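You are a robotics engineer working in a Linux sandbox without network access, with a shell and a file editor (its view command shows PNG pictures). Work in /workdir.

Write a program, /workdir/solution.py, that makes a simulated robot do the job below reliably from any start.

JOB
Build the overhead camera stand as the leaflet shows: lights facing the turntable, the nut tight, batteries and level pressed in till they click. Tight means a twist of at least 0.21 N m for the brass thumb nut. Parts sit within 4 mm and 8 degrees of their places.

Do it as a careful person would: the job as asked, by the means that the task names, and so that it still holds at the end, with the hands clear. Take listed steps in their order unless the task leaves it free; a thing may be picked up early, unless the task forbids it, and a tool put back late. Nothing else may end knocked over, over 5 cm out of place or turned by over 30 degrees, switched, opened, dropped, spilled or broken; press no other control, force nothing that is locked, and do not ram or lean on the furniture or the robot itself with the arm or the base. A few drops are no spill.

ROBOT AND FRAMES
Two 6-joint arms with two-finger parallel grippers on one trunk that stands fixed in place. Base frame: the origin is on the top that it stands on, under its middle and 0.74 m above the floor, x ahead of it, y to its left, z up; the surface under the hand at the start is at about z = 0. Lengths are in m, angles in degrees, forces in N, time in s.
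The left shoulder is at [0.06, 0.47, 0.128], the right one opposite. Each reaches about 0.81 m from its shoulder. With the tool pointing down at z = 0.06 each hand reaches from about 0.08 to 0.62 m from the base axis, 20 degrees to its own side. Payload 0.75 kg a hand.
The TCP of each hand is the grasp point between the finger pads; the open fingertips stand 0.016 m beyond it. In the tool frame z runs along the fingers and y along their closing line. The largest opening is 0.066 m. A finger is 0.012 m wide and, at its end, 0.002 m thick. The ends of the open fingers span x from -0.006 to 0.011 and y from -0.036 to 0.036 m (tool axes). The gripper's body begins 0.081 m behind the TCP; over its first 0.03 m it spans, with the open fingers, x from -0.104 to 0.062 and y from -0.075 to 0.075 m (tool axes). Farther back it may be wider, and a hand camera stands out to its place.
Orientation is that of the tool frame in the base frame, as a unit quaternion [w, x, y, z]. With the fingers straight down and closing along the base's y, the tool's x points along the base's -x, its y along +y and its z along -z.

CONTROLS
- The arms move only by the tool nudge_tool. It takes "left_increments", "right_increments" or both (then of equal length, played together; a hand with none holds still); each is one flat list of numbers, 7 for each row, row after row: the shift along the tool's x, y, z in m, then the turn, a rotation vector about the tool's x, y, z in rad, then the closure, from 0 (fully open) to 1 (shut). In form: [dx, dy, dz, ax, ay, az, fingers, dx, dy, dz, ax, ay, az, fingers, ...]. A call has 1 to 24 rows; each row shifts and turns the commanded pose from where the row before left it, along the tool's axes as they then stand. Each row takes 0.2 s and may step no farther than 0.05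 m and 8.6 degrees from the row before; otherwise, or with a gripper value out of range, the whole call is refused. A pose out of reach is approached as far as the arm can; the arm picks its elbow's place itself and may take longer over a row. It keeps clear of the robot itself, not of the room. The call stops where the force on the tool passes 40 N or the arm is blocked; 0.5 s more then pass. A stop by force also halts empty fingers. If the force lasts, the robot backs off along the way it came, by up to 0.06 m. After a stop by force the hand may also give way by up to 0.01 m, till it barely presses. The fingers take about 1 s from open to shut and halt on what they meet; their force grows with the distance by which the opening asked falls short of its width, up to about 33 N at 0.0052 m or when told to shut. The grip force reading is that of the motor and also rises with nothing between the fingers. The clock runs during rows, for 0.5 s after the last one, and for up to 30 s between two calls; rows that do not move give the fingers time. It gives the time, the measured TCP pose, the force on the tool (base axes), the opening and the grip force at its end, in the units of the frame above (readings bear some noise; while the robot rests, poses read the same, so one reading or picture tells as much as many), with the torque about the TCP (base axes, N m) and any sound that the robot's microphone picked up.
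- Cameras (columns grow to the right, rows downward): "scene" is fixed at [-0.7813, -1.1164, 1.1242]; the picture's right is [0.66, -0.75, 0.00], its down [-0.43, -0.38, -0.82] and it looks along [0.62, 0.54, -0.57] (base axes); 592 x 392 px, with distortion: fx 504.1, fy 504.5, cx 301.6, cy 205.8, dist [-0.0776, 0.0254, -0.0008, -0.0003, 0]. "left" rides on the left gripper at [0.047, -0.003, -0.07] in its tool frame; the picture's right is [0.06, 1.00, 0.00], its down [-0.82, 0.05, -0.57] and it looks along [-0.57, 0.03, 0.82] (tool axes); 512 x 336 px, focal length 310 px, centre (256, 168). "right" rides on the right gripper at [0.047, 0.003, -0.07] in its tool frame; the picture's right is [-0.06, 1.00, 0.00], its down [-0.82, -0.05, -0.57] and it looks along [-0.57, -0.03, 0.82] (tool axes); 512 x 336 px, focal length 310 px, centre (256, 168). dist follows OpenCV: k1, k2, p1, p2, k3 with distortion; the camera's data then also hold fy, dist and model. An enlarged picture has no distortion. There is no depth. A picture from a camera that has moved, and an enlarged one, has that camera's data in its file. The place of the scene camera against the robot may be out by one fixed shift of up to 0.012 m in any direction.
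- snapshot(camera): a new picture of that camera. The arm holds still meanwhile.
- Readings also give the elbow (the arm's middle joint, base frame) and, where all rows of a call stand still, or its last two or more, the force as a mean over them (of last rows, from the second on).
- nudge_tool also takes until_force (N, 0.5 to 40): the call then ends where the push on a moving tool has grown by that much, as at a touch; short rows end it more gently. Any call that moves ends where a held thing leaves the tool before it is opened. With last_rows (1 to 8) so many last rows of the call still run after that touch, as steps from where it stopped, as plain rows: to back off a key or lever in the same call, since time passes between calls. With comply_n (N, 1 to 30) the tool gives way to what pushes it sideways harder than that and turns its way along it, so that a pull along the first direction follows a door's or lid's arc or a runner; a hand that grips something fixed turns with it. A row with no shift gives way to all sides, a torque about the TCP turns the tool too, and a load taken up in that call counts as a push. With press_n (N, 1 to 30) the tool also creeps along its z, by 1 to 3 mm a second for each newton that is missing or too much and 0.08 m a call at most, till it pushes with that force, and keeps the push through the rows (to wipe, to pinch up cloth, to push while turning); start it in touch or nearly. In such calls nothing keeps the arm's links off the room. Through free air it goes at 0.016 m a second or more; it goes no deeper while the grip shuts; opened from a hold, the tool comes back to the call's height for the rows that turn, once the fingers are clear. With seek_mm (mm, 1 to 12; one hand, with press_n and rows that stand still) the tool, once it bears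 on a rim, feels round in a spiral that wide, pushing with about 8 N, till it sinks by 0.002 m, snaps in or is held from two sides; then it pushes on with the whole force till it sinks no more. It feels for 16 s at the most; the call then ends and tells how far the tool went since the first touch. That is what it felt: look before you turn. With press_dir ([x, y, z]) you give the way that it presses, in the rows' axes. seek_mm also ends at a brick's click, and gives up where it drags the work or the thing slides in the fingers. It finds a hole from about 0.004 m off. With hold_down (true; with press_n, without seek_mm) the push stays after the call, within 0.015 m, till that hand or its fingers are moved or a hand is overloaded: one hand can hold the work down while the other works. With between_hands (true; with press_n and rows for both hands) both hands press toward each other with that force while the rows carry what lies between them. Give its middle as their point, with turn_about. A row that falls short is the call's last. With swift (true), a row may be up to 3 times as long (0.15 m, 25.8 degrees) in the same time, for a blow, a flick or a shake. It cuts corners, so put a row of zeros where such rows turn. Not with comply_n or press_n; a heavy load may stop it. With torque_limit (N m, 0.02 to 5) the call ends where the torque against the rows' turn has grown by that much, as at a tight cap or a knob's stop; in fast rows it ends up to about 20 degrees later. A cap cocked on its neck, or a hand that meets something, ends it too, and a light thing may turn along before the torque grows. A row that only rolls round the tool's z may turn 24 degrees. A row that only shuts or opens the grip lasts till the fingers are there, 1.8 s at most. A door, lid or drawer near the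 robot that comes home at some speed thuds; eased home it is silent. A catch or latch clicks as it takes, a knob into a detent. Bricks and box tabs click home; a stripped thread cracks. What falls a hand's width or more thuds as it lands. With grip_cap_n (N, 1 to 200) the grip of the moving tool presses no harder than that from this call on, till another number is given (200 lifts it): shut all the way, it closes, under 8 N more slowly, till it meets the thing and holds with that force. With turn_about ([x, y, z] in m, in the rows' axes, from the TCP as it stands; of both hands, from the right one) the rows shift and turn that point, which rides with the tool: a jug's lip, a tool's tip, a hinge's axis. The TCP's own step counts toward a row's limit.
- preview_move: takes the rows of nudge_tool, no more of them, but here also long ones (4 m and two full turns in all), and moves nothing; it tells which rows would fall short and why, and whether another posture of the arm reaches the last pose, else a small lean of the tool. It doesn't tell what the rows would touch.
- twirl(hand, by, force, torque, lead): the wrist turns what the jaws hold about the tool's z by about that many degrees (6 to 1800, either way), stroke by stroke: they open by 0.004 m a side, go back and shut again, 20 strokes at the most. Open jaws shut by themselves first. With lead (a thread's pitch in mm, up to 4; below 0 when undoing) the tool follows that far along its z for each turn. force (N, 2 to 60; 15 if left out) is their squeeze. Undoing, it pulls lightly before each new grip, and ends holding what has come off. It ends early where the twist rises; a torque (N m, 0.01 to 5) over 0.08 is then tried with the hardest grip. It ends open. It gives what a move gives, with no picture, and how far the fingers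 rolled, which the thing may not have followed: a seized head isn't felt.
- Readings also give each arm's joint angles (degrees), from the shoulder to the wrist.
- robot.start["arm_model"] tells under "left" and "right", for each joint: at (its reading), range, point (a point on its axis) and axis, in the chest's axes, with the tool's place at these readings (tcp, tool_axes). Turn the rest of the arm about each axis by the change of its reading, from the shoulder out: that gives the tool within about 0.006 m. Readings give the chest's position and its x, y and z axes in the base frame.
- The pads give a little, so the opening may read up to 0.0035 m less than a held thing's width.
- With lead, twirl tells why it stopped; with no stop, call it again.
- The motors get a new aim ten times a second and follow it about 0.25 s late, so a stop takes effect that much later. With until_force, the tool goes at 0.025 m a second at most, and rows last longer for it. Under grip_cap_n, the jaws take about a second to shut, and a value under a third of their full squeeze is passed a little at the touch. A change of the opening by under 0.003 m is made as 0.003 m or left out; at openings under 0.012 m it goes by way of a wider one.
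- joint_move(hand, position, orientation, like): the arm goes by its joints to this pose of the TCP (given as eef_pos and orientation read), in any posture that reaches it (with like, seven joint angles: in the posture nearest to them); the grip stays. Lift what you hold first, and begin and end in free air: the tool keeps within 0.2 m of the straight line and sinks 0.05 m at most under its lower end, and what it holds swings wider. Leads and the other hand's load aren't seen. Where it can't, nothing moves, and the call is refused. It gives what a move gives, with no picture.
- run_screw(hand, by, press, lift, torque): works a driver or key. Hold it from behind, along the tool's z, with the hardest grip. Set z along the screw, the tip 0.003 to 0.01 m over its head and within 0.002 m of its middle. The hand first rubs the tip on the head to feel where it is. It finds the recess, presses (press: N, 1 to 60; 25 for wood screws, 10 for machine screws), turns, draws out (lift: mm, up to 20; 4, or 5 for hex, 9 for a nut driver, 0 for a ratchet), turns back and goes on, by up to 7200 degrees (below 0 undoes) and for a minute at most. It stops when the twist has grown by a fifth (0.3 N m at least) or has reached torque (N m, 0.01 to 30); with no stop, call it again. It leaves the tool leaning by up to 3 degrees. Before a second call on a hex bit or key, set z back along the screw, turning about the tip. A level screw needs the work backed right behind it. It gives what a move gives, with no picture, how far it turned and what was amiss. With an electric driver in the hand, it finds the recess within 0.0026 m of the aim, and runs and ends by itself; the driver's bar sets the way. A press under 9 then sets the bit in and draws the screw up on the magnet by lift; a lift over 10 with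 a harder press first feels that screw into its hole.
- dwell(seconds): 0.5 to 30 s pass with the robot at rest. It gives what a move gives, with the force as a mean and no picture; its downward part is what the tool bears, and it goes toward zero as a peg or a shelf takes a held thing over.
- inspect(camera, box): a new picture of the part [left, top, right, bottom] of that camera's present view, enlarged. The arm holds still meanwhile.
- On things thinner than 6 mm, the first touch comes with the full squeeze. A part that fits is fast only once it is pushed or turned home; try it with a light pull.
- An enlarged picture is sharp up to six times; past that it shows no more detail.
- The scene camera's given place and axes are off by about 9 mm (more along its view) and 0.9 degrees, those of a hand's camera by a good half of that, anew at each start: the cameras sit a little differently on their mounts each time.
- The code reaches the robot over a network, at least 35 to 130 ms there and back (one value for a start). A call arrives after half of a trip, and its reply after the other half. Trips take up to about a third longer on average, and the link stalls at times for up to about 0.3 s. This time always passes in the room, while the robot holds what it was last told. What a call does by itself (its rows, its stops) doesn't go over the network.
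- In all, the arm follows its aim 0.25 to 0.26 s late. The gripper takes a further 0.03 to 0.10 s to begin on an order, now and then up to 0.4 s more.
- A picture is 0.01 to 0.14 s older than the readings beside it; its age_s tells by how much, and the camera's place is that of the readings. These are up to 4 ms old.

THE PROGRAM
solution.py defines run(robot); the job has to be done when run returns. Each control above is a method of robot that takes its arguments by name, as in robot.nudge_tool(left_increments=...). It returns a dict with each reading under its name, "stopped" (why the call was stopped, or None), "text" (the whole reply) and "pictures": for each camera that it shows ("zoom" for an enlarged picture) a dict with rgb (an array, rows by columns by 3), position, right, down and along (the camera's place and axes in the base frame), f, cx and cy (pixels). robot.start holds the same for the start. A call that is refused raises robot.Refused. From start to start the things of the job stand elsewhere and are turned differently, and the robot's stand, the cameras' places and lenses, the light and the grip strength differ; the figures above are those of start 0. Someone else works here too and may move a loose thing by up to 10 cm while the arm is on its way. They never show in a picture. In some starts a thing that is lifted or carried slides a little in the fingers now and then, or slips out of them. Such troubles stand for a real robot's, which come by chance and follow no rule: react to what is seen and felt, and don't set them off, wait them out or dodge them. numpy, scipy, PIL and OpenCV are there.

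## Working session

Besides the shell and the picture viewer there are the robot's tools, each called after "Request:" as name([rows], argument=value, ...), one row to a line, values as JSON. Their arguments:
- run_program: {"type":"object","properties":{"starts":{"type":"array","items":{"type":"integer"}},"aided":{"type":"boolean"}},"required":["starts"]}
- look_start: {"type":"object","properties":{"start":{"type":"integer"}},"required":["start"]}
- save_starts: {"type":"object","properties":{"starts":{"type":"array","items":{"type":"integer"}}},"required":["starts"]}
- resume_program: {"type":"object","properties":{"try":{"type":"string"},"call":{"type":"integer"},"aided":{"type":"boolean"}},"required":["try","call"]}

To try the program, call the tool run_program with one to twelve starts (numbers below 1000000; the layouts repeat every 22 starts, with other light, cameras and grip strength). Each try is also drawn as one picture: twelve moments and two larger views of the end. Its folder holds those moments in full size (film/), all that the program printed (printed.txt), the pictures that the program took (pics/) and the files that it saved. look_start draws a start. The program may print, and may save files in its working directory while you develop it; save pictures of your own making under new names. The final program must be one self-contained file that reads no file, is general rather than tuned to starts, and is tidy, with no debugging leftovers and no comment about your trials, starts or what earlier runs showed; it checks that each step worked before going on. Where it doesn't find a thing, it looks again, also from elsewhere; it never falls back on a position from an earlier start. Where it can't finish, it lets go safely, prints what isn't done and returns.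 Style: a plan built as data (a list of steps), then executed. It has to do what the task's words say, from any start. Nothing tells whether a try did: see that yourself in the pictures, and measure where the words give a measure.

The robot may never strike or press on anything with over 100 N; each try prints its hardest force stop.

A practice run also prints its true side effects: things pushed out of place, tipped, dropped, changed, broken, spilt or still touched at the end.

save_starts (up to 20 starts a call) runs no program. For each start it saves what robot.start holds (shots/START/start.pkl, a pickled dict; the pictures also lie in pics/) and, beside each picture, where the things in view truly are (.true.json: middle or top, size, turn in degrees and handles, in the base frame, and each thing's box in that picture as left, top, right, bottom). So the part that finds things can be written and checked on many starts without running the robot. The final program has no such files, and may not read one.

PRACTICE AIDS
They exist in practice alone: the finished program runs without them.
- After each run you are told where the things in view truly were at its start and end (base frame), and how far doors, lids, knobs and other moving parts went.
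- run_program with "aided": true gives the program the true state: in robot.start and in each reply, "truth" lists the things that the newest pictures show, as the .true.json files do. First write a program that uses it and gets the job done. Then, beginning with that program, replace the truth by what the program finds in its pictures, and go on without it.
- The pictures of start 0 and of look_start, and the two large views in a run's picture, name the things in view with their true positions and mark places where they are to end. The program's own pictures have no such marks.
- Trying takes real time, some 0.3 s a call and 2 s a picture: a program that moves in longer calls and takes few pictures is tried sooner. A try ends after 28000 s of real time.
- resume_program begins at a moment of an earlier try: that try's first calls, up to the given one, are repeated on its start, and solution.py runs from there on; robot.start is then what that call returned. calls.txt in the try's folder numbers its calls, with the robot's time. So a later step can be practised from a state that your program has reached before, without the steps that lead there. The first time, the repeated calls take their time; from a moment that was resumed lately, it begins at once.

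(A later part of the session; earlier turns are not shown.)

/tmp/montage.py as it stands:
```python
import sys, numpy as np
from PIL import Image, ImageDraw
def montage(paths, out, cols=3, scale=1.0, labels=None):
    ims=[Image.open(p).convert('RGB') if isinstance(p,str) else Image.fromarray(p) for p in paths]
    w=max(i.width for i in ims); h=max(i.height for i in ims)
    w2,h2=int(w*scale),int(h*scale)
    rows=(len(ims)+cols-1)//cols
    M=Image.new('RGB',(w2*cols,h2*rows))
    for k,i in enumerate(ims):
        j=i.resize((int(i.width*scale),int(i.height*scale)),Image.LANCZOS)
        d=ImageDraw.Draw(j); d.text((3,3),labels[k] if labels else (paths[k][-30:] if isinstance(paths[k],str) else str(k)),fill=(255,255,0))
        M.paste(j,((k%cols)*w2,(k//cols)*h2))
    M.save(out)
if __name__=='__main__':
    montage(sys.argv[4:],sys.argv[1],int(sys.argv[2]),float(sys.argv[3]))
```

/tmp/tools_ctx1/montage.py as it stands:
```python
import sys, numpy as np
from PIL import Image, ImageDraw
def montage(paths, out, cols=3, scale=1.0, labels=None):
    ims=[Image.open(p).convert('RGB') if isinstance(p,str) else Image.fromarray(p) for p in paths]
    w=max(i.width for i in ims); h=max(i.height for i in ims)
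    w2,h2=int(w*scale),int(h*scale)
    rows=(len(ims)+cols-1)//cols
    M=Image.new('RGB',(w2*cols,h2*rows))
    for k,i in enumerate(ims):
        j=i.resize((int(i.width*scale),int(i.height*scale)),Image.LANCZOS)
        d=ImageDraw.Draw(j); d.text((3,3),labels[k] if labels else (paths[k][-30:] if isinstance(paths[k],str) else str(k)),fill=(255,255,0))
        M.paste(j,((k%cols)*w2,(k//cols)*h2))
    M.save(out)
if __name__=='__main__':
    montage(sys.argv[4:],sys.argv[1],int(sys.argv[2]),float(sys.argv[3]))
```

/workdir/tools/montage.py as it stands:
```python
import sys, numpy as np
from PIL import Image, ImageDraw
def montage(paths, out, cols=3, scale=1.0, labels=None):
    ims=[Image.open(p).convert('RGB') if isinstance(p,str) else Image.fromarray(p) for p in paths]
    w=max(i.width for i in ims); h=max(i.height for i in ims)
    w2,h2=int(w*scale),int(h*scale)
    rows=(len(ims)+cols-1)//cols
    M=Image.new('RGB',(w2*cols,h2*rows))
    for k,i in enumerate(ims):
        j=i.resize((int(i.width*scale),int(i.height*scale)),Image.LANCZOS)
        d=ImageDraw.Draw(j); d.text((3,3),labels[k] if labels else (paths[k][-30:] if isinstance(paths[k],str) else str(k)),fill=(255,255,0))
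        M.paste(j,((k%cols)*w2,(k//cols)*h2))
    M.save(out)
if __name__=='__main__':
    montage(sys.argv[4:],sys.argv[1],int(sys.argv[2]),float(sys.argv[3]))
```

View /workdir/runs/054_start160/film.png

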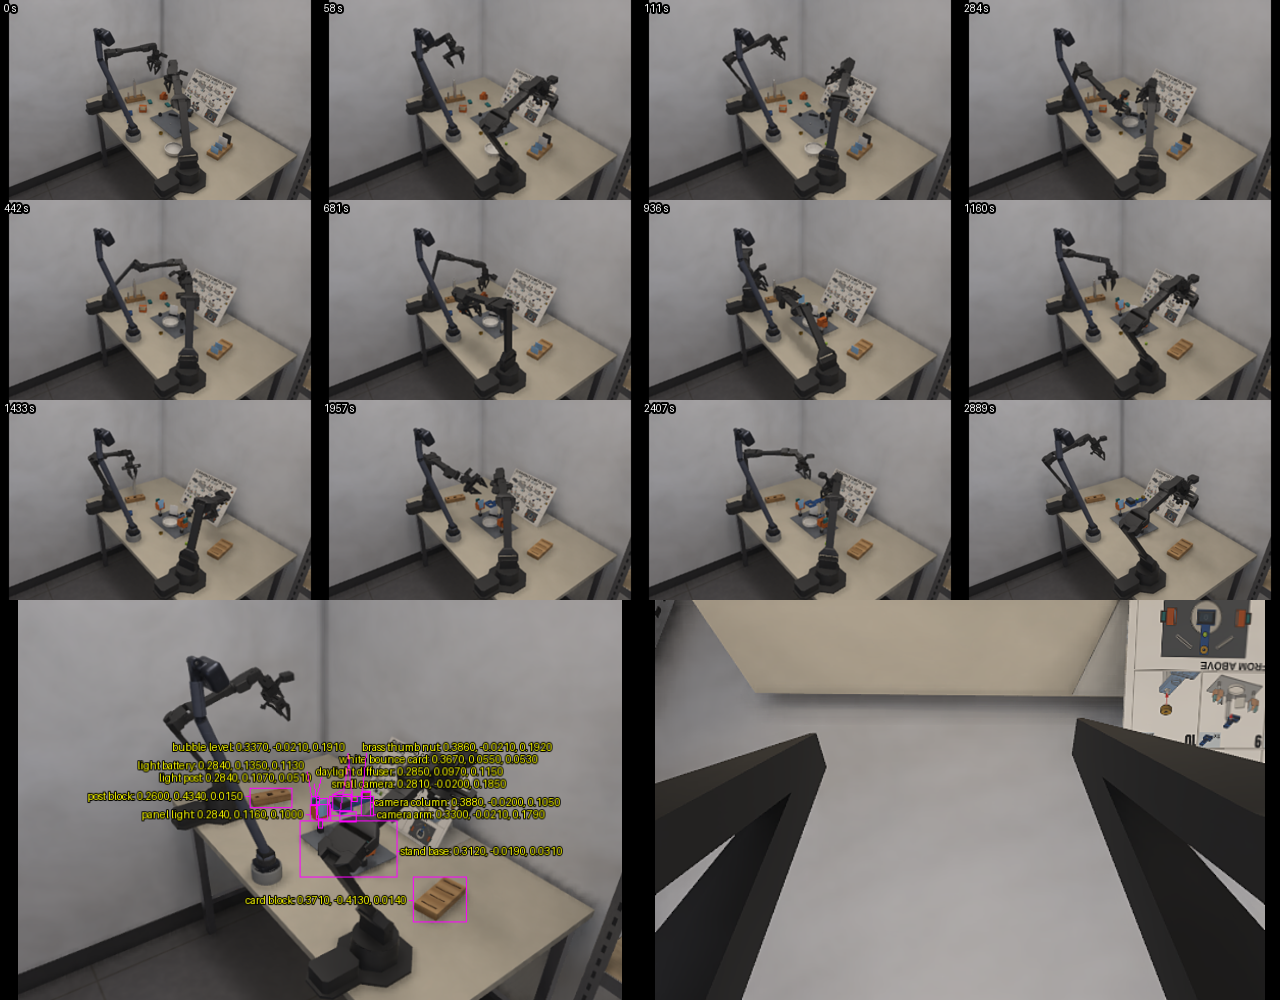

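View /tmp/end054a.png

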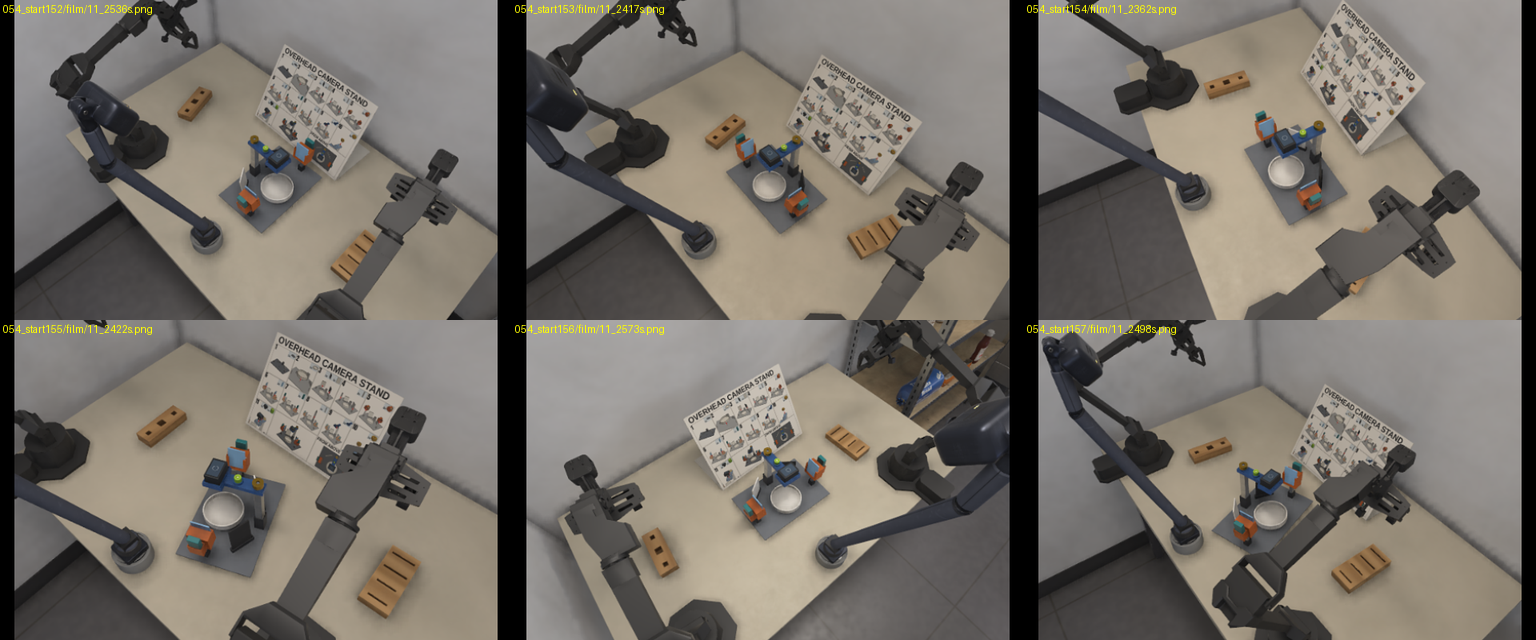

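View /tmp/end054b.png

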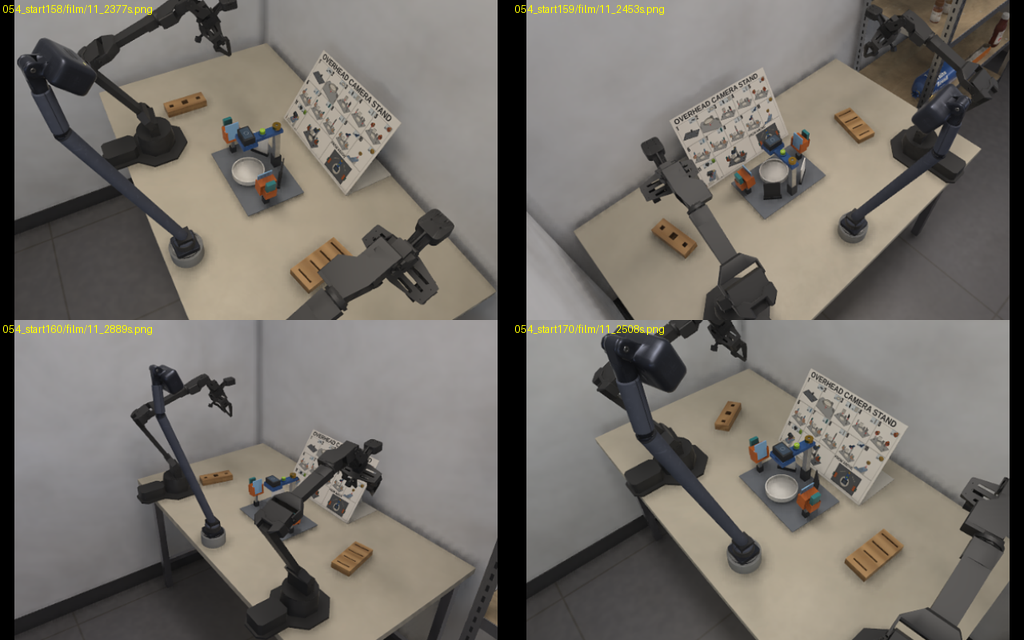

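```bash
cd /workdir && ls runs/054_start160/pics/*.png | sort -V | tail -12; python3 tools/montage.py /tmp/last160.png 4 0.7 $(ls runs/054_start160/pics/*.png | sort -V | tail -12)
cat > /tmp/chk.py <<'E'
import numpy as np
# base x,y,turn ; then named true middles at the end
D={
152:((284,2,2),dict(tt=(284,-26,25),col=(283,78,105),arm=(284,20,179),cam=(285,-28,185),wc=(209,56,53),bc=(355,57,54),nut=(283,77,192),lev=(284,27,191),l1=(149,-29,100),l2=(420,-22,100),d1=(169,-29,115),d2=(400,-23,115),b1=(439,-21,113))),
153:((315,0,-94),dict(tt=(288,2,25),col=(391,-5,105),arm=(333,-1,179),cam=(286,2,185),wc=(370,66,53),bc=(362,-75,54),nut=(390,-6,192),lev=(340,-2,191),l1=(278,-133,100),l2=(297,137,100),d1=(296,118,115),d2=(280,-113,115),b1=(298,156,113))),
154:((309,-63,-88),dict(tt=(281,-65,25),col=(385,-60,105),arm=(327,-62,179),cam=(279,-64,185),wc=(358,11,54),bc=(362,-131,53),nut=(384,-60,192),lev=(334,-62,191),l1=(276,71,100),l2=(288,-200,100),d1=(287,-180,115),d2=(276,51,115),b1=(275,89,113))),
155:((249,-117,-158),dict(tt=(239,-92,25),col=(277,-189,105),arm=(255,-135,179),cam=(238,-90,185),wc=(332,-138,53),bc=(202,-189,53),nut=(275,-187,192),lev=(257,-141,191),l1=(364,-41,100),l2=(113,-142,100),d1=(131,-134,115),d2=(346,-49,115),b1=(96,-149,113))),
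156:((272,-15,-92),dict(tt=(244,-15,25),col=(348,-18,105),arm=(290,-16,179),cam=(241,-15,185),wc=(327,55,54),bc=(325,-91,53),nut=(346,-18,192),lev=(297,-17,191),l1=(248,121,100),l2=(240,-150,100),d1=(240,-130,115),d2=(248,101,115),b1=(249,139,113))),
157:((258,-57,19),dict(tt=(267,-83,25),col=(234,15,105),arm=(252,-40,179),cam=(267,-86,185),wc=(169,-29,53),bc=(308,13,53),nut=(235,14,192),lev=(250,-33,191),l1=(395,-39,100),l2=(139,-127,100),d1=(376,-46,115),d2=(157,-120,115),b1=(121,-133,113))),
158:((317,180,-90),dict(tt=(290,181,25),col=(394,179,105),arm=(336,179,179),cam=(288,180,185),wc=(373,254,53),bc=(373,106,53),nut=(392,178,192),lev=(342,179,191),l1=(290,315,100),l2=(290,45,100),d1=(290,64,115),d2=(290,295,115),b1=(290,334,113))),
159:((333,38,87),dict(tt=(361,37,25),col=(257,42,105),arm=(315,39,179),cam=(362,36,185),wc=(277,-31,54),bc=(288,112,53),nut=(259,42,192),lev=(308,39,191),l1=(353,-99,100),l2=(369,172,100),d1=(368,152,115),d2=(354,-79,115),b1=(352,-117,113))),
160:((312,-19,-90),dict(tt=(284,-19,25),col=(388,-20,105),arm=(330,-21,179),cam=(281,-20,185),wc=(367,55,53),bc=(367,-93,53),nut=(386,-21,192),lev=(337,-21,191),l1=(284,116,100),d1=(285,97,115),b1=(284,135,113))),
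170:((281,116,-94),dict(tt=(253,118,25),col=(357,109,105),arm=(299,113,179),cam=(251,117,185),wc=(339,183,54),bc=(331,38,53),nut=(355,108,192),lev=(305,112,191),l1=(262,253,100),l2=(244,-18,100),d1=(261,233,115),d2=(246,2,115),b1=(264,271,113))),
}
for k,((x,y,a),p) in D.items():
    c,s=np.cos(np.radians(a)),np.sin(np.radians(a))
    print(k,' '.join(f"{n}({c*(v[0]-x)+s*(v[1]-y):.1f},{-s*(v[0]-x)+c*(v[1]-y):.1f})" for n,v in p.items()))
E
python3 /tmp/chk.py; grep -n -i "thud\|crack\|left the tool" runs/054_start*/calls.txt | cut -c1-220 | head
```

```text
runs/054_start160/pics/1678_zoom.png
runs/054_start160/pics/1680_zoom.png
runs/054_start160/pics/1682_zoom.png
runs/054_start160/pics/1684_zoom.png
runs/054_start160/pics/1686_zoom.png
runs/054_start160/pics/1688_zoom.png
runs/054_start160/pics/1690_zoom.png
runs/054_start160/pics/1692_zoom.png
runs/054_start160/pics/1694_zoom.png
runs/054_start160/pics/1696_zoom.png
runs/054_start160/pics/1698_zoom.png
runs/054_start160/pics/1700_zoom.png
152 tt(-1.0,-28.0) col(1.7,76.0) arm(0.6,18.0) cam(-0.0,-30.0) wc(-73.1,56.6) bc(72.9,52.5) nut(1.6,75.0) lev(0.9,25.0) l1(-136.0,-26.3) l2(135.1,-28.7) d1(-116.0,-27.0) d2(115.1,-29.0) b1(154.1,-28.4)
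153 tt(-0.1,-27.1) col(-0.3,76.2) arm(-0.3,18.0) cam(0.0,-29.1) wc(-69.7,50.3) bc(71.5,52.1) nut(0.8,75.2) lev(0.3,25.1) l1(135.3,-27.6) l2(-135.4,-27.5) d1(-116.4,-27.2) d2(115.2,-27.0) b1(-154.4,-27.8)
154 tt(1.0,-28.1) col(-0.3,76.1) arm(-0.4,18.0) cam(-0.0,-30.0) wc(-72.2,51.6) bc(69.8,50.6) nut(-0.4,75.1) lev(-0.1,25.0) l1(-135.1,-28.3) l2(136.2,-25.8) d1(116.2,-26.1) d2(-115.1,-29.0) b1(-153.1,-28.7)
155 tt(-0.1,-26.9) col(1.0,77.2) arm(1.2,18.9) cam(0.1,-29.2) wc(-69.1,50.6) bc(70.5,49.2) nut(2.1,74.6) lev(1.6,25.2) l1(-135.1,-27.4) l2(135.5,-27.8) d1(115.8,-28.4) d2(-115.4,-26.7) b1(153.8,-27.6)
156 tt(1.0,-28.0) col(0.3,76.1) arm(0.4,18.0) cam(1.1,-31.0) wc(-71.9,52.5) bc(74.1,55.6) nut(0.4,74.1) lev(1.1,25.1) l1(-135.1,-28.7) l2(136.0,-27.3) d1(116.0,-28.0) d2(-115.1,-28.0) b1(-153.1,-28.4)
157 tt(0.0,-27.5) col(0.7,75.9) arm(-0.1,18.0) cam(-0.9,-30.4) wc(-75.0,55.5) bc(70.1,49.9) nut(1.4,74.6) lev(0.2,25.3) l1(135.4,-27.6) l2(-135.3,-27.4) d1(115.2,-28.0) d2(-116.0,-26.7) b1(-154.3,-27.3)
158 tt(-1.0,-27.0) col(1.0,77.0) arm(1.0,19.0) cam(-0.0,-29.0) wc(-74.0,56.0) bc(74.0,56.0) nut(2.0,75.0) lev(1.0,25.0) l1(-135.0,-27.0) l2(135.0,-27.0) d1(116.0,-27.0) d2(-115.0,-27.0) b1(-154.0,-27.0)
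159 tt(0.5,-28.0) col(0.0,76.1) arm(0.1,18.0) cam(-0.5,-29.1) wc(-71.8,52.3) bc(71.5,48.8) nut(0.1,74.1) lev(-0.3,25.0) l1(-135.8,-27.1) l2(135.7,-28.9) d1(115.7,-29.0) d2(-115.7,-27.1) b1(-153.8,-27.1)
160 tt(-0.0,-28.0) col(1.0,76.0) arm(2.0,18.0) cam(1.0,-31.0) wc(-74.0,55.0) bc(74.0,55.0) nut(2.0,74.0) lev(2.0,25.0) l1(-135.0,-28.0) d1(-116.0,-27.0) b1(-154.0,-28.0)
170 tt(-0.0,-28.1) col(1.7,76.3) arm(1.7,18.2) cam(1.1,-30.0) wc(-70.9,53.2) bc(74.3,55.3) nut(2.8,74.4) lev(2.3,24.2) l1(-135.3,-28.5) l2(136.3,-27.6) d1(-115.3,-28.1) d2(116.2,-27.0) b1(-153.4,-27.8)
```

View /tmp/last160.png

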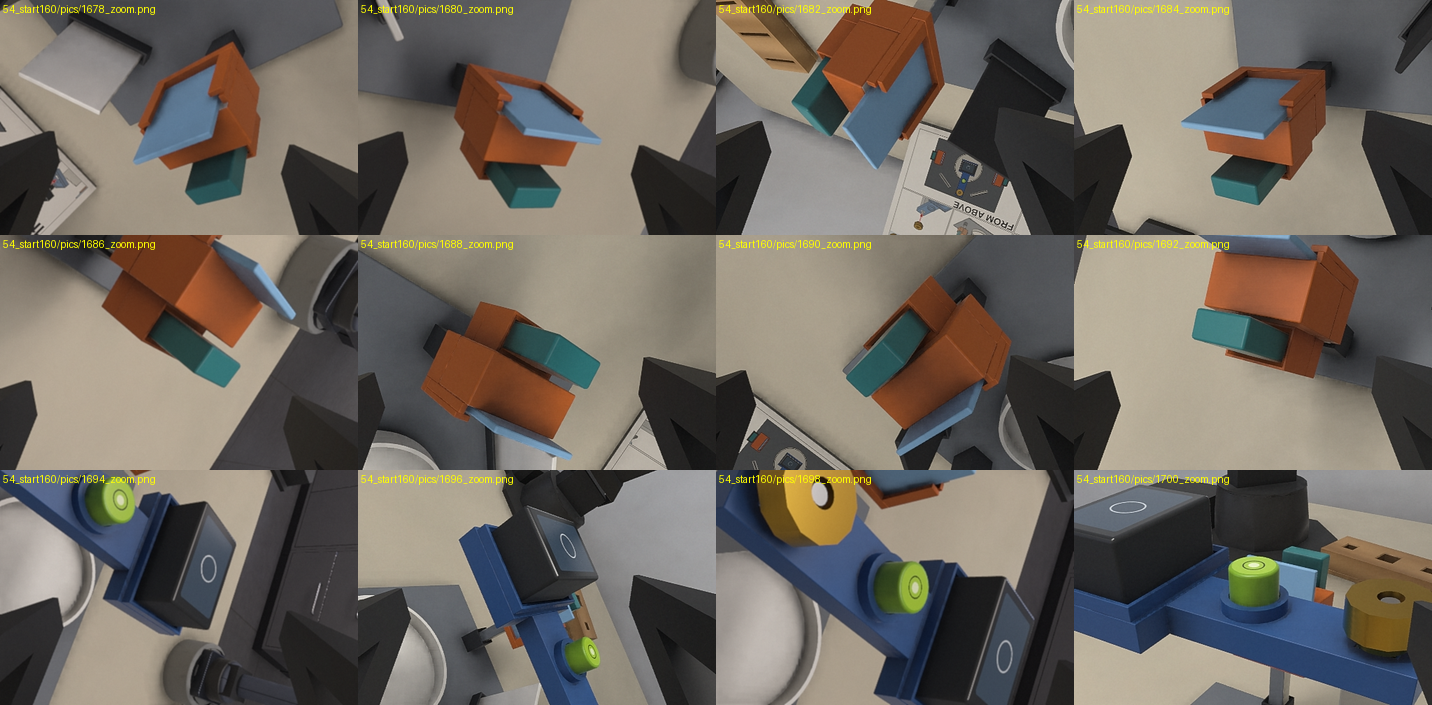

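Request:
run_program(starts=[161,162,163,164,165,166,167,168,169,171])

```text
start 161: the program ran to its end; ended at 2750 s after 1597 calls; force stops 0; side effects: none; picture: runs/055_start161/film.png
truly, at the start (base frame, m): stand base middle [0.339, 0.047, 0.031], turned -77.0 degrees; turntable middle [0.271, -0.226, 0.014], turned -86.0 degrees; camera column middle [0.257, 0.478, 0.1], turned -93.0 degrees; camera arm middle [0.214, 0.299, 0.009], turned -89.0 degrees; small camera middle [0.408, -0.22, 0.025], turned -19.0 degrees; light post middle [0.202, 0.48, 0.046], turned -93.0 degrees; panel light middle [0.332, 0.587, 0.025], turned -94.0 degrees; light post middle [0.312, 0.474, 0.046], turned -93.0 degrees; panel light middle [0.457, 0.298, 0.025], turned -109.0 degrees; daylight diffuser middle [0.253, -0.367, 0.038], turned -78.0 degrees; white bounce card middle [0.296, -0.358, 0.049], turned -78.0 degrees; black bounce card middle [0.339, -0.348, 0.049], turned -78.0 degrees; brass thumb nut middle [0.1, -0.272, 0.008], turned 157.0 degrees; bubble level middle [0.405, -0.301, 0.008], turned -1.0 degrees; light battery middle [0.516, 0.448, 0.007], turned -168.0 degrees; light battery middle [0.22, 0.395, 0.007], turned -80.0 degrees
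truly, at the end (base frame, m): stand base middle [0.339, 0.047, 0.031], turned -77.0 degrees; turntable middle [0.312, 0.041, 0.025], turned 103.0 degrees; camera column middle [0.413, 0.063, 0.105], turned 103.0 degrees; camera arm middle [0.357, 0.05, 0.179], turned -77.0 degrees; small camera middle [0.309, 0.039, 0.185], turned -77.0 degrees; light post middle [0.283, 0.163, 0.051], turned 13.0 degrees; panel light middle [0.282, 0.173, 0.1], turned 13.0 degrees; daylight diffuser middle [0.339, -0.072, 0.115], turned 13.0 degrees; panel light middle [0.343, -0.091, 0.1], turned -167.0 degrees; daylight diffuser middle [0.286, 0.153, 0.115], turned 13.0 degrees; white bounce card middle [0.376, 0.131, 0.053], turned -42.0 degrees; black bounce card middle [0.41, -0.013, 0.053], turned 68.0 degrees; brass thumb nut middle [0.412, 0.063, 0.192], turned 22.0 degrees; bubble level middle [0.363, 0.051, 0.191], turned -87.0 degrees; light battery middle [0.277, 0.191, 0.113], turned -167.0 degrees; light battery middle [0.347, -0.109, 0.113], turned -167.0 degrees
The left battery clicked in.
The right battery clicked in.
The nut holds a twist of 0.42 N m.
The level clicked in.
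The camera lies 0.9 mm to the side of its place.
The camera stand is built.

start 162: the program ran to its end; ended at 2486 s after 1420 calls; force stops 0; side effects: none; picture: runs/055_start162/film.png
truly, at the start (base frame, m): stand base middle [0.301, 0.082, 0.031], turned -90.0 degrees; turntable middle [0.184, -0.179, 0.014], turned -121.0 degrees; camera column middle [0.325, 0.53, 0.1], turned -80.0 degrees; camera arm middle [0.173, 0.291, 0.009], turned -90.0 degrees; small camera middle [0.451, -0.115, 0.025], turned -108.0 degrees; light post middle [0.271, 0.521, 0.046], turned -80.0 degrees; panel light middle [0.469, 0.254, 0.025], turned 177.0 degrees; daylight diffuser middle [0.332, -0.354, 0.038], turned -69.0 degrees; light post middle [0.38, 0.54, 0.046], turned -80.0 degrees; panel light middle [0.353, 0.392, 0.025], turned 145.0 degrees; daylight diffuser middle [0.374, -0.339, 0.038], turned -69.0 degrees; white bounce card middle [0.415, -0.323, 0.049], turned -69.0 degrees; black bounce card middle [0.456, -0.307, 0.049], turned -69.0 degrees; brass thumb nut middle [0.163, 0.184, 0.008], turned 129.0 degrees; bubble level middle [0.443, 0.016, 0.008], turned -21.0 degrees; light battery middle [0.51, 0.403, 0.007], turned -124.0 degrees
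truly, at the end (base frame, m): stand base middle [0.301, 0.082, 0.031], turned -90.0 degrees; turntable middle [0.274, 0.082, 0.025], turned 67.0 degrees; camera column middle [0.377, 0.081, 0.105], turned -180.0 degrees; camera arm middle [0.319, 0.081, 0.179], turned -91.0 degrees; small camera middle [0.271, 0.083, 0.185], turned -91.0 degrees; panel light middle [0.274, -0.053, 0.1], turned -180.0 degrees; daylight diffuser middle [0.274, -0.033, 0.115], turned 0.0 degrees; light post middle [0.274, 0.208, 0.051], turned -90.0 degrees; panel light middle [0.274, 0.218, 0.1], turned 0.0 degrees; daylight diffuser middle [0.275, 0.198, 0.115], turned -180.0 degrees; white bounce card middle [0.353, 0.154, 0.054], turned 125.0 degrees; black bounce card middle [0.35, 0.012, 0.053], turned -125.0 degrees; brass thumb nut middle [0.376, 0.081, 0.192], turned -22.0 degrees; bubble level middle [0.326, 0.081, 0.191], turned -27.0 degrees; light battery middle [0.274, 0.236, 0.113], turned 0.0 degrees; light battery middle [0.274, -0.072, 0.113], turned 0.0 degrees
The left battery clicked in.
The right battery clicked in.
The nut holds a twist of 0.35 N m.
The level clicked in.
The camera lies 0.2 mm to the side of its place.
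The camera stand is built.

start 163: the program ran to its end; ended at 2427 s after 1422 calls; force stops 0; side effects: none; picture: runs/055_start163/film.png
truly, at the start (base frame, m): stand base middle [0.303, -0.025, 0.031], turned -84.0 degrees; turntable middle [0.175, -0.295, 0.014], turned -73.0 degrees; camera column middle [0.337, 0.416, 0.1], turned -98.0 degrees; camera arm middle [0.339, 0.229, 0.009], turned -91.0 degrees; small camera middle [0.462, -0.143, 0.025], turned -82.0 degrees; light post middle [0.283, 0.424, 0.046], turned -98.0 degrees; panel light middle [0.537, 0.253, 0.025], turned -109.0 degrees; daylight diffuser middle [0.198, -0.434, 0.038], turned -91.0 degrees; light post middle [0.391, 0.408, 0.046], turned -98.0 degrees; panel light middle [0.508, 0.361, 0.025], turned 99.0 degrees; daylight diffuser middle [0.242, -0.434, 0.038], turned -91.0 degrees; white bounce card middle [0.286, -0.435, 0.049], turned -91.0 degrees; black bounce card middle [0.33, -0.435, 0.049], turned -91.0 degrees; brass thumb nut middle [0.121, -0.061, 0.008], turned -50.0 degrees; bubble level middle [0.415, -0.39, 0.008], turned -54.0 degrees; light battery middle [0.148, 0.315, 0.007], turned -71.0 degrees
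truly, at the end (base frame, m): stand base middle [0.303, -0.024, 0.031], turned -84.0 degrees; turntable middle [0.276, -0.027, 0.025], turned 159.0 degrees; camera column middle [0.379, -0.017, 0.105], turned 96.0 degrees; camera arm middle [0.321, -0.024, 0.179], turned -84.0 degrees; small camera middle [0.274, -0.029, 0.185], turned -84.0 degrees; panel light middle [0.291, -0.162, 0.1], turned -174.0 degrees; daylight diffuser middle [0.264, 0.087, 0.115], turned 6.0 degrees; light post middle [0.29, -0.153, 0.051], turned 6.0 degrees; panel light middle [0.261, 0.107, 0.1], turned 6.0 degrees; daylight diffuser middle [0.288, -0.142, 0.115], turned 6.0 degrees; white bounce card middle [0.348, 0.053, 0.054], turned 131.0 degrees; black bounce card middle [0.362, -0.091, 0.054], turned -118.0 degrees; brass thumb nut middle [0.377, -0.018, 0.192], turned 102.0 degrees; bubble level middle [0.328, -0.023, 0.191], turned 97.0 degrees; light battery middle [0.259, 0.126, 0.113], turned -173.0 degrees; light battery middle [0.293, -0.18, 0.113], turned 6.0 degrees
The left battery clicked in.
The right battery clicked in.
The nut holds a twist of 0.37 N m.
The level clicked in.
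The camera lies 0.9 mm to the side of its place.
The camera stand is built.

start 164: the program ran to its end; ended at 2433 s after 1462 calls; force stops 0; side effects: none; picture: runs/055_start164/film.png
truly, at the start (base frame, m): stand base middle [0.351, -0.029, 0.031], turned -94.0 degrees; turntable middle [0.334, -0.282, 0.014], turned -67.0 degrees; camera column middle [0.201, 0.333, 0.1], turned -76.0 degrees; camera arm middle [0.232, 0.198, 0.009], turned 102.0 degrees; small camera middle [0.493, -0.339, 0.025], turned -172.0 degrees; light post middle [0.147, 0.32, 0.046], turned -76.0 degrees; panel light middle [0.404, 0.356, 0.025], turned 41.0 degrees; daylight diffuser middle [0.258, -0.431, 0.038], turned -97.0 degrees; light post middle [0.254, 0.346, 0.046], turned -76.0 degrees; panel light middle [0.408, 0.222, 0.025], turned 125.0 degrees; daylight diffuser middle [0.302, -0.436, 0.038], turned -97.0 degrees; white bounce card middle [0.346, -0.441, 0.049], turned -97.0 degrees; black bounce card middle [0.389, -0.446, 0.049], turned -97.0 degrees; bubble level middle [0.05, -0.23, 0.008], turned -94.0 degrees; light battery middle [0.233, 0.494, 0.007], turned -15.0 degrees; light battery middle [0.439, 0.473, 0.007], turned 114.0 degrees
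truly, at the end (base frame, m): stand base middle [0.351, -0.029, 0.031], turned -94.0 degrees; turntable middle [0.323, -0.027, 0.025], turned 178.0 degrees; camera column middle [0.427, -0.035, 0.105], turned 176.0 degrees; camera arm middle [0.369, -0.03, 0.179], turned -94.0 degrees; small camera middle [0.321, -0.027, 0.185], turned 86.0 degrees; light post middle [0.315, -0.153, 0.051], turned 86.0 degrees; panel light middle [0.333, 0.108, 0.1], turned -4.0 degrees; daylight diffuser middle [0.331, 0.088, 0.115], turned -4.0 degrees; light post middle [0.332, 0.098, 0.051], turned 86.0 degrees; panel light middle [0.314, -0.162, 0.1], turned 176.0 degrees; daylight diffuser middle [0.314, -0.142, 0.115], turned -4.0 degrees; white bounce card middle [0.411, 0.041, 0.053], turned -59.0 degrees; black bounce card middle [0.398, -0.105, 0.054], turned -129.0 degrees; brass thumb nut middle [0.425, -0.035, 0.192], turned 120.0 degrees; bubble level middle [0.376, -0.031, 0.191], turned 26.0 degrees; light battery middle [0.334, 0.126, 0.113], turned 176.0 degrees
The left battery clicked in.
The right battery clicked in.
The nut holds a twist of 0.38 N m.
The level clicked in.
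The camera lies 0.5 mm to the side of its place.
The camera stand is built.

start 165: the program ran to its end; ended at 2558 s after 1499 calls; force stops 0; side effects: none; picture: runs/055_start165/film.png
truly, at the start (base frame, m): stand base middle [0.268, 0.03, 0.031], turned -90.0 degrees; turntable middle [0.245, -0.23, 0.014], turned -97.0 degrees; camera column middle [0.291, 0.384, 0.1], turned -84.0 degrees; camera arm middle [0.089, 0.269, 0.009], turned 2.0 degrees; small camera middle [0.418, -0.253, 0.025], turned -176.0 degrees; light post middle [0.236, 0.378, 0.046], turned -84.0 degrees; panel light middle [0.172, 0.293, 0.025], turned -85.0 degrees; daylight diffuser middle [0.272, -0.425, 0.038], turned -59.0 degrees; light post middle [0.346, 0.39, 0.046], turned -84.0 degrees; panel light middle [0.423, 0.267, 0.025], turned 146.0 degrees; daylight diffuser middle [0.31, -0.402, 0.038], turned -59.0 degrees; white bounce card middle [0.348, -0.38, 0.049], turned -59.0 degrees; black bounce card middle [0.385, -0.357, 0.049], turned -59.0 degrees; brass thumb nut middle [0.037, -0.306, 0.008], turned -180.0 degrees; bubble level middle [0.092, -0.23, 0.008], turned -6.0 degrees; light battery middle [0.277, 0.248, 0.007], turned -76.0 degrees
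truly, at the end (base frame, m): stand base middle [0.267, 0.03, 0.031], turned -90.0 degrees; turntable middle [0.24, 0.03, 0.025], turned 95.0 degrees; camera column middle [0.344, 0.029, 0.105], turned 180.0 degrees; camera arm middle [0.286, 0.03, 0.179], turned -91.0 degrees; small camera middle [0.237, 0.032, 0.185], turned -92.0 degrees; panel light middle [0.24, 0.165, 0.1], turned 0.0 degrees; daylight diffuser middle [0.24, -0.086, 0.115], turned 180.0 degrees; light post middle [0.24, 0.156, 0.051], turned -90.0 degrees; panel light middle [0.24, -0.105, 0.1], turned 180.0 degrees; daylight diffuser middle [0.241, 0.146, 0.115], turned 180.0 degrees; white bounce card middle [0.317, 0.1, 0.053], turned 125.0 degrees; black bounce card middle [0.322, -0.045, 0.053], turned -125.0 degrees; brass thumb nut middle [0.342, 0.029, 0.192], turned -35.0 degrees; bubble level middle [0.292, 0.03, 0.191], turned 172.0 degrees; light battery middle [0.24, 0.184, 0.113], turned 180.0 degrees; light battery middle [0.24, -0.124, 0.113], turned 180.0 degrees
The left battery clicked in.
The right battery clicked in.
Trouble: the left arm was stopped (stopped in row 7 (left hand): the held thing left the tool; the commanded pose is now the measured one)
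The nut holds a twist of 0.35 N m.
The level clicked in.
The camera lies 1.5 mm to the side of its place.
The camera stand is built.

start 166: the program ran to its end; ended at 2568 s after 1496 calls; force stops 0; side effects: none; picture: runs/055_start166/film.png
truly, at the start (base frame, m): stand base middle [0.308, -0.018, 0.031], turned -93.0 degrees; turntable middle [0.277, -0.264, 0.014], turned 118.0 degrees; camera column middle [0.44, 0.426, 0.1], turned -120.0 degrees; camera arm middle [0.301, 0.192, 0.009], turned -91.0 degrees; small camera middle [0.525, -0.345, 0.025], turned -64.0 degrees; light post middle [0.393, 0.454, 0.046], turned -120.0 degrees; panel light middle [0.277, 0.328, 0.025], turned 36.0 degrees; daylight diffuser middle [0.241, -0.397, 0.038], turned -125.0 degrees; light post middle [0.488, 0.398, 0.046], turned -120.0 degrees; panel light middle [0.062, 0.279, 0.025], turned 156.0 degrees; daylight diffuser middle [0.278, -0.422, 0.038], turned -125.0 degrees; white bounce card middle [0.314, -0.447, 0.049], turned -125.0 degrees; black bounce card middle [0.35, -0.472, 0.049], turned -125.0 degrees; bubble level middle [0.127, -0.171, 0.008], turned -99.0 degrees; light battery middle [0.358, 0.272, 0.007], turned -172.0 degrees; light battery middle [0.092, -0.032, 0.007], turned 105.0 degrees
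truly, at the end (base frame, m): stand base middle [0.308, -0.018, 0.031], turned -93.0 degrees; turntable middle [0.28, -0.017, 0.025], turned 4.0 degrees; camera column middle [0.384, -0.022, 0.105], turned 87.0 degrees; camera arm middle [0.326, -0.018, 0.179], turned -94.0 degrees; small camera middle [0.277, -0.015, 0.185], turned 86.0 degrees; light post middle [0.286, 0.109, 0.051], turned -93.0 degrees; panel light middle [0.286, 0.118, 0.1], turned -3.0 degrees; daylight diffuser middle [0.285, 0.099, 0.115], turned -3.0 degrees; daylight diffuser middle [0.275, -0.132, 0.115], turned -3.0 degrees; white bounce card middle [0.366, 0.054, 0.053], turned 122.0 degrees; black bounce card middle [0.357, -0.092, 0.054], turned -128.0 degrees; brass thumb nut middle [0.382, -0.022, 0.192], turned -112.0 degrees; bubble level middle [0.332, -0.019, 0.191], turned 81.0 degrees; light battery middle [0.287, 0.137, 0.113], turned -3.0 degrees; card block middle [0.296, -0.434, 0.014], turned -125.0 degrees; post block middle [0.439, 0.426, 0.015], turned -30.0 degrees
Trouble: the panel light is not where it was
The left battery clicked in.
The right battery clicked in.
The nut holds a twist of 0.39 N m.
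The level clicked in.
The camera lies 1.2 mm to the side of its place.
The camera stand is built.

start 167: the program ran to its end; ended at 2655 s after 1574 calls; force stops 0; side effects: none; picture: runs/055_start167/film.png
truly, at the start (base frame, m): stand base middle [0.386, -0.095, 0.031], turned -88.0 degrees; turntable middle [0.047, -0.215, 0.014], turned -152.0 degrees; camera column middle [0.347, 0.278, 0.1], turned -84.0 degrees; camera arm middle [0.564, 0.209, 0.009], turned 148.0 degrees; small camera middle [0.463, -0.302, 0.025], turned -90.0 degrees; light post middle [0.292, 0.272, 0.046], turned -84.0 degrees; panel light middle [0.173, 0.335, 0.025], turned -42.0 degrees; daylight diffuser middle [0.276, -0.332, 0.038], turned -126.0 degrees; light post middle [0.402, 0.283, 0.046], turned -84.0 degrees; panel light middle [0.367, 0.183, 0.025], turned 125.0 degrees; daylight diffuser middle [0.311, -0.358, 0.038], turned -126.0 degrees; white bounce card middle [0.347, -0.385, 0.049], turned -126.0 degrees; black bounce card middle [0.382, -0.411, 0.049], turned -126.0 degrees; brass thumb nut middle [0.508, -0.492, 0.008], turned -3.0 degrees; bubble level middle [0.363, -0.578, 0.008], turned -132.0 degrees; light battery middle [0.464, 0.388, 0.007], turned -171.0 degrees
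truly, at the end (base frame, m): stand base middle [0.386, -0.095, 0.031], turned -88.0 degrees; turntable middle [0.358, -0.096, 0.025], turned -95.0 degrees; camera column middle [0.462, -0.094, 0.105], turned -88.0 degrees; camera arm middle [0.404, -0.096, 0.179], turned -89.0 degrees; small camera middle [0.356, -0.096, 0.185], turned -89.0 degrees; panel light middle [0.355, 0.04, 0.1], turned 2.0 degrees; daylight diffuser middle [0.356, 0.02, 0.115], turned -178.0 degrees; light post middle [0.355, 0.03, 0.051], turned 2.0 degrees; panel light middle [0.362, -0.231, 0.1], turned -178.0 degrees; white bounce card middle [0.437, -0.023, 0.054], turned 127.0 degrees; brass thumb nut middle [0.461, -0.095, 0.192], turned -69.0 degrees; bubble level middle [0.411, -0.096, 0.191], turned 158.0 degrees; light battery middle [0.354, 0.058, 0.113], turned -178.0 degrees; light battery middle [0.363, -0.25, 0.113], turned -178.0 degrees; card block middle [0.324, -0.369, 0.014], turned -127.0 degrees; post block middle [0.346, 0.278, 0.015], turned 6.0 degrees
Trouble: the left arm was stopped (out of reach)
The left battery clicked in.
The right battery clicked in.
Trouble: the brass thumb nut is not where it was
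Trouble: the right arm can't reach there
The nut holds a twist of 0.32 N m.
The level clicked in.
The camera lies 0.8 mm to the side of its place.
The camera stand is built.

start 168: the program ran to its end; ended at 2473 s after 1454 calls; force stops 0; side effects: none; picture: runs/055_start168/film.png
truly, at the start (base frame, m): stand base middle [0.302, -0.01, 0.031], turned -93.0 degrees; turntable middle [0.253, -0.248, 0.014], turned 5.0 degrees; camera column middle [0.328, 0.427, 0.1], turned -96.0 degrees; camera arm middle [0.298, 0.195, 0.009], turned -90.0 degrees; small camera middle [0.474, -0.108, 0.025], turned 78.0 degrees; light post middle [0.274, 0.433, 0.046], turned -96.0 degrees; panel light middle [0.468, 0.073, 0.025], turned -80.0 degrees; daylight diffuser middle [0.372, -0.309, 0.038], turned -116.0 degrees; light post middle [0.383, 0.421, 0.046], turned -96.0 degrees; panel light middle [0.425, 0.249, 0.025], turned -70.0 degrees; daylight diffuser middle [0.411, -0.329, 0.038], turned -116.0 degrees; white bounce card middle [0.451, -0.348, 0.049], turned -116.0 degrees; black bounce card middle [0.49, -0.368, 0.049], turned -116.0 degrees; brass thumb nut middle [0.243, -0.403, 0.008], turned -180.0 degrees; bubble level middle [0.462, -0.237, 0.008], turned -73.0 degrees; light battery middle [0.11, 0.279, 0.007], turned -29.0 degrees
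truly, at the end (base frame, m): stand base middle [0.302, -0.01, 0.031], turned -93.0 degrees; turntable middle [0.275, -0.008, 0.025], turned -107.0 degrees; camera column middle [0.378, -0.015, 0.105], turned -93.0 degrees; camera arm middle [0.32, -0.012, 0.179], turned -94.0 degrees; small camera middle [0.272, -0.008, 0.185], turned 85.0 degrees; light post middle [0.281, 0.118, 0.051], turned -93.0 degrees; panel light middle [0.268, -0.144, 0.1], turned 177.0 degrees; daylight diffuser middle [0.282, 0.107, 0.115], turned 177.0 degrees; panel light middle [0.282, 0.127, 0.1], turned -3.0 degrees; daylight diffuser middle [0.269, -0.124, 0.115], turned -3.0 degrees; white bounce card middle [0.361, 0.062, 0.053], turned -58.0 degrees; black bounce card middle [0.353, -0.087, 0.053], turned 52.0 degrees; brass thumb nut middle [0.377, -0.016, 0.192], turned 49.0 degrees; bubble level middle [0.327, -0.012, 0.191], turned -118.0 degrees; light battery middle [0.267, -0.162, 0.113], turned 177.0 degrees; light battery middle [0.283, 0.145, 0.113], turned 177.0 degrees
The left battery clicked in.
The right battery clicked in.
The nut holds a twist of 0.44 N m.
The level clicked in.
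The camera lies 0.1 mm to the side of its place.
The camera stand is built.

start 169: the program ran to its end; ended at 2465 s after 1382 calls; force stops 0; side effects: none; picture: runs/055_start169/film.png
truly, at the start (base frame, m): stand base middle [0.267, 0.122, 0.031], turned 4.0 degrees; turntable middle [0.289, -0.128, 0.014], turned 73.0 degrees; camera column middle [0.361, 0.495, 0.1], turned -74.0 degrees; camera arm middle [0.42, 0.304, 0.009], turned -109.0 degrees; small camera middle [0.124, -0.124, 0.025], turned 161.0 degrees; light post middle [0.308, 0.48, 0.046], turned -74.0 degrees; panel light middle [0.208, 0.541, 0.025], turned -126.0 degrees; light post middle [0.413, 0.51, 0.046], turned -74.0 degrees; panel light middle [0.231, 0.293, 0.025], turned 49.0 degrees; white bounce card middle [0.281, -0.338, 0.049], turned -110.0 degrees; black bounce card middle [0.322, -0.353, 0.049], turned -110.0 degrees; brass thumb nut middle [0.189, -0.032, 0.008], turned 4.0 degrees; bubble level middle [0.462, -0.395, 0.008], turned 113.0 degrees; light battery middle [0.427, -0.048, 0.007], turned -7.0 degrees; light battery middle [0.406, 0.631, 0.007], turned 145.0 degrees; post block middle [0.361, 0.495, 0.015], turned 16.0 degrees
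truly, at the end (base frame, m): stand base middle [0.267, 0.122, 0.031], turned 4.0 degrees; turntable middle [0.269, 0.095, 0.025], turned -92.0 degrees; camera column middle [0.262, 0.198, 0.105], turned -176.0 degrees; camera arm middle [0.266, 0.14, 0.179], turned 3.0 degrees; small camera middle [0.269, 0.092, 0.185], turned -177.0 degrees; panel light middle [0.404, 0.103, 0.1], turned -86.0 degrees; daylight diffuser middle [0.384, 0.101, 0.115], turned 94.0 degrees; panel light middle [0.134, 0.086, 0.1], turned 94.0 degrees; daylight diffuser middle [0.153, 0.088, 0.115], turned 94.0 degrees; white bounce card middle [0.191, 0.172, 0.054], turned 39.0 degrees; black bounce card middle [0.334, 0.175, 0.053], turned -31.0 degrees; brass thumb nut middle [0.263, 0.196, 0.192], turned -74.0 degrees; bubble level middle [0.266, 0.147, 0.191], turned -120.0 degrees; light battery middle [0.115, 0.085, 0.113], turned 94.0 degrees; light battery middle [0.422, 0.104, 0.113], turned 94.0 degrees; post block middle [0.359, 0.495, 0.015], turned 16.0 degrees
Trouble: the left arm was stopped (out of reach)
The left battery clicked in.
The right battery clicked in.
The nut holds a twist of 0.36 N m.
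The level clicked in.
The camera lies 0.8 mm to the side of its place.
The camera stand is built.

start 171: the program ran to its end; ended at 2443 s after 1417 calls; force stops 0; side effects: none; picture: runs/055_start171/film.png
truly, at the start (base frame, m): stand base middle [0.318, 0.08, 0.031], turned -90.0 degrees; turntable middle [0.244, -0.158, 0.014], turned 16.0 degrees; camera column middle [0.264, 0.541, 0.1], turned -79.0 degrees; camera arm middle [0.24, 0.336, 0.009], turned -94.0 degrees; small camera middle [0.415, -0.17, 0.025], turned 91.0 degrees; light post middle [0.21, 0.53, 0.046], turned -79.0 degrees; panel light middle [0.517, 0.375, 0.025], turned 107.0 degrees; daylight diffuser middle [0.244, -0.295, 0.038], turned -96.0 degrees; light post middle [0.318, 0.552, 0.046], turned -79.0 degrees; panel light middle [0.384, 0.282, 0.025], turned -165.0 degrees; daylight diffuser middle [0.288, -0.299, 0.038], turned -96.0 degrees; white bounce card middle [0.332, -0.304, 0.049], turned -96.0 degrees; black bounce card middle [0.376, -0.309, 0.049], turned -96.0 degrees; brass thumb nut middle [0.401, -0.425, 0.008], turned -107.0 degrees; bubble level middle [0.096, -0.193, 0.008], turned -25.0 degrees; light battery middle [0.281, 0.423, 0.007], turned -66.0 degrees
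truly, at the end (base frame, m): stand base middle [0.318, 0.08, 0.031], turned -90.0 degrees; turntable middle [0.29, 0.08, 0.025], turned -152.0 degrees; camera column middle [0.394, 0.08, 0.105], turned 180.0 degrees; camera arm middle [0.336, 0.08, 0.179], turned -90.0 degrees; small camera middle [0.287, 0.081, 0.185], turned 89.0 degrees; panel light middle [0.29, 0.215, 0.1], turned 0.0 degrees; daylight diffuser middle [0.291, 0.196, 0.115], turned 180.0 degrees; light post middle [0.29, 0.206, 0.051], turned -90.0 degrees; panel light middle [0.29, -0.055, 0.1], turned 180.0 degrees; daylight diffuser middle [0.29, -0.036, 0.115], turned 0.0 degrees; white bounce card middle [0.374, 0.153, 0.053], turned 125.0 degrees; black bounce card middle [0.37, 0.009, 0.054], turned -125.0 degrees; brass thumb nut middle [0.392, 0.08, 0.192], turned -170.0 degrees; bubble level middle [0.343, 0.08, 0.191], turned -24.0 degrees; light battery middle [0.29, 0.234, 0.113], turned -180.0 degrees; light battery middle [0.29, -0.074, 0.113], turned 180.0 degrees
The left battery clicked in.
The right battery clicked in.
The nut holds a twist of 0.39 N m.
The level clicked in.
The camera lies 1.0 mm to the side of its place.
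The camera stand is built.
```

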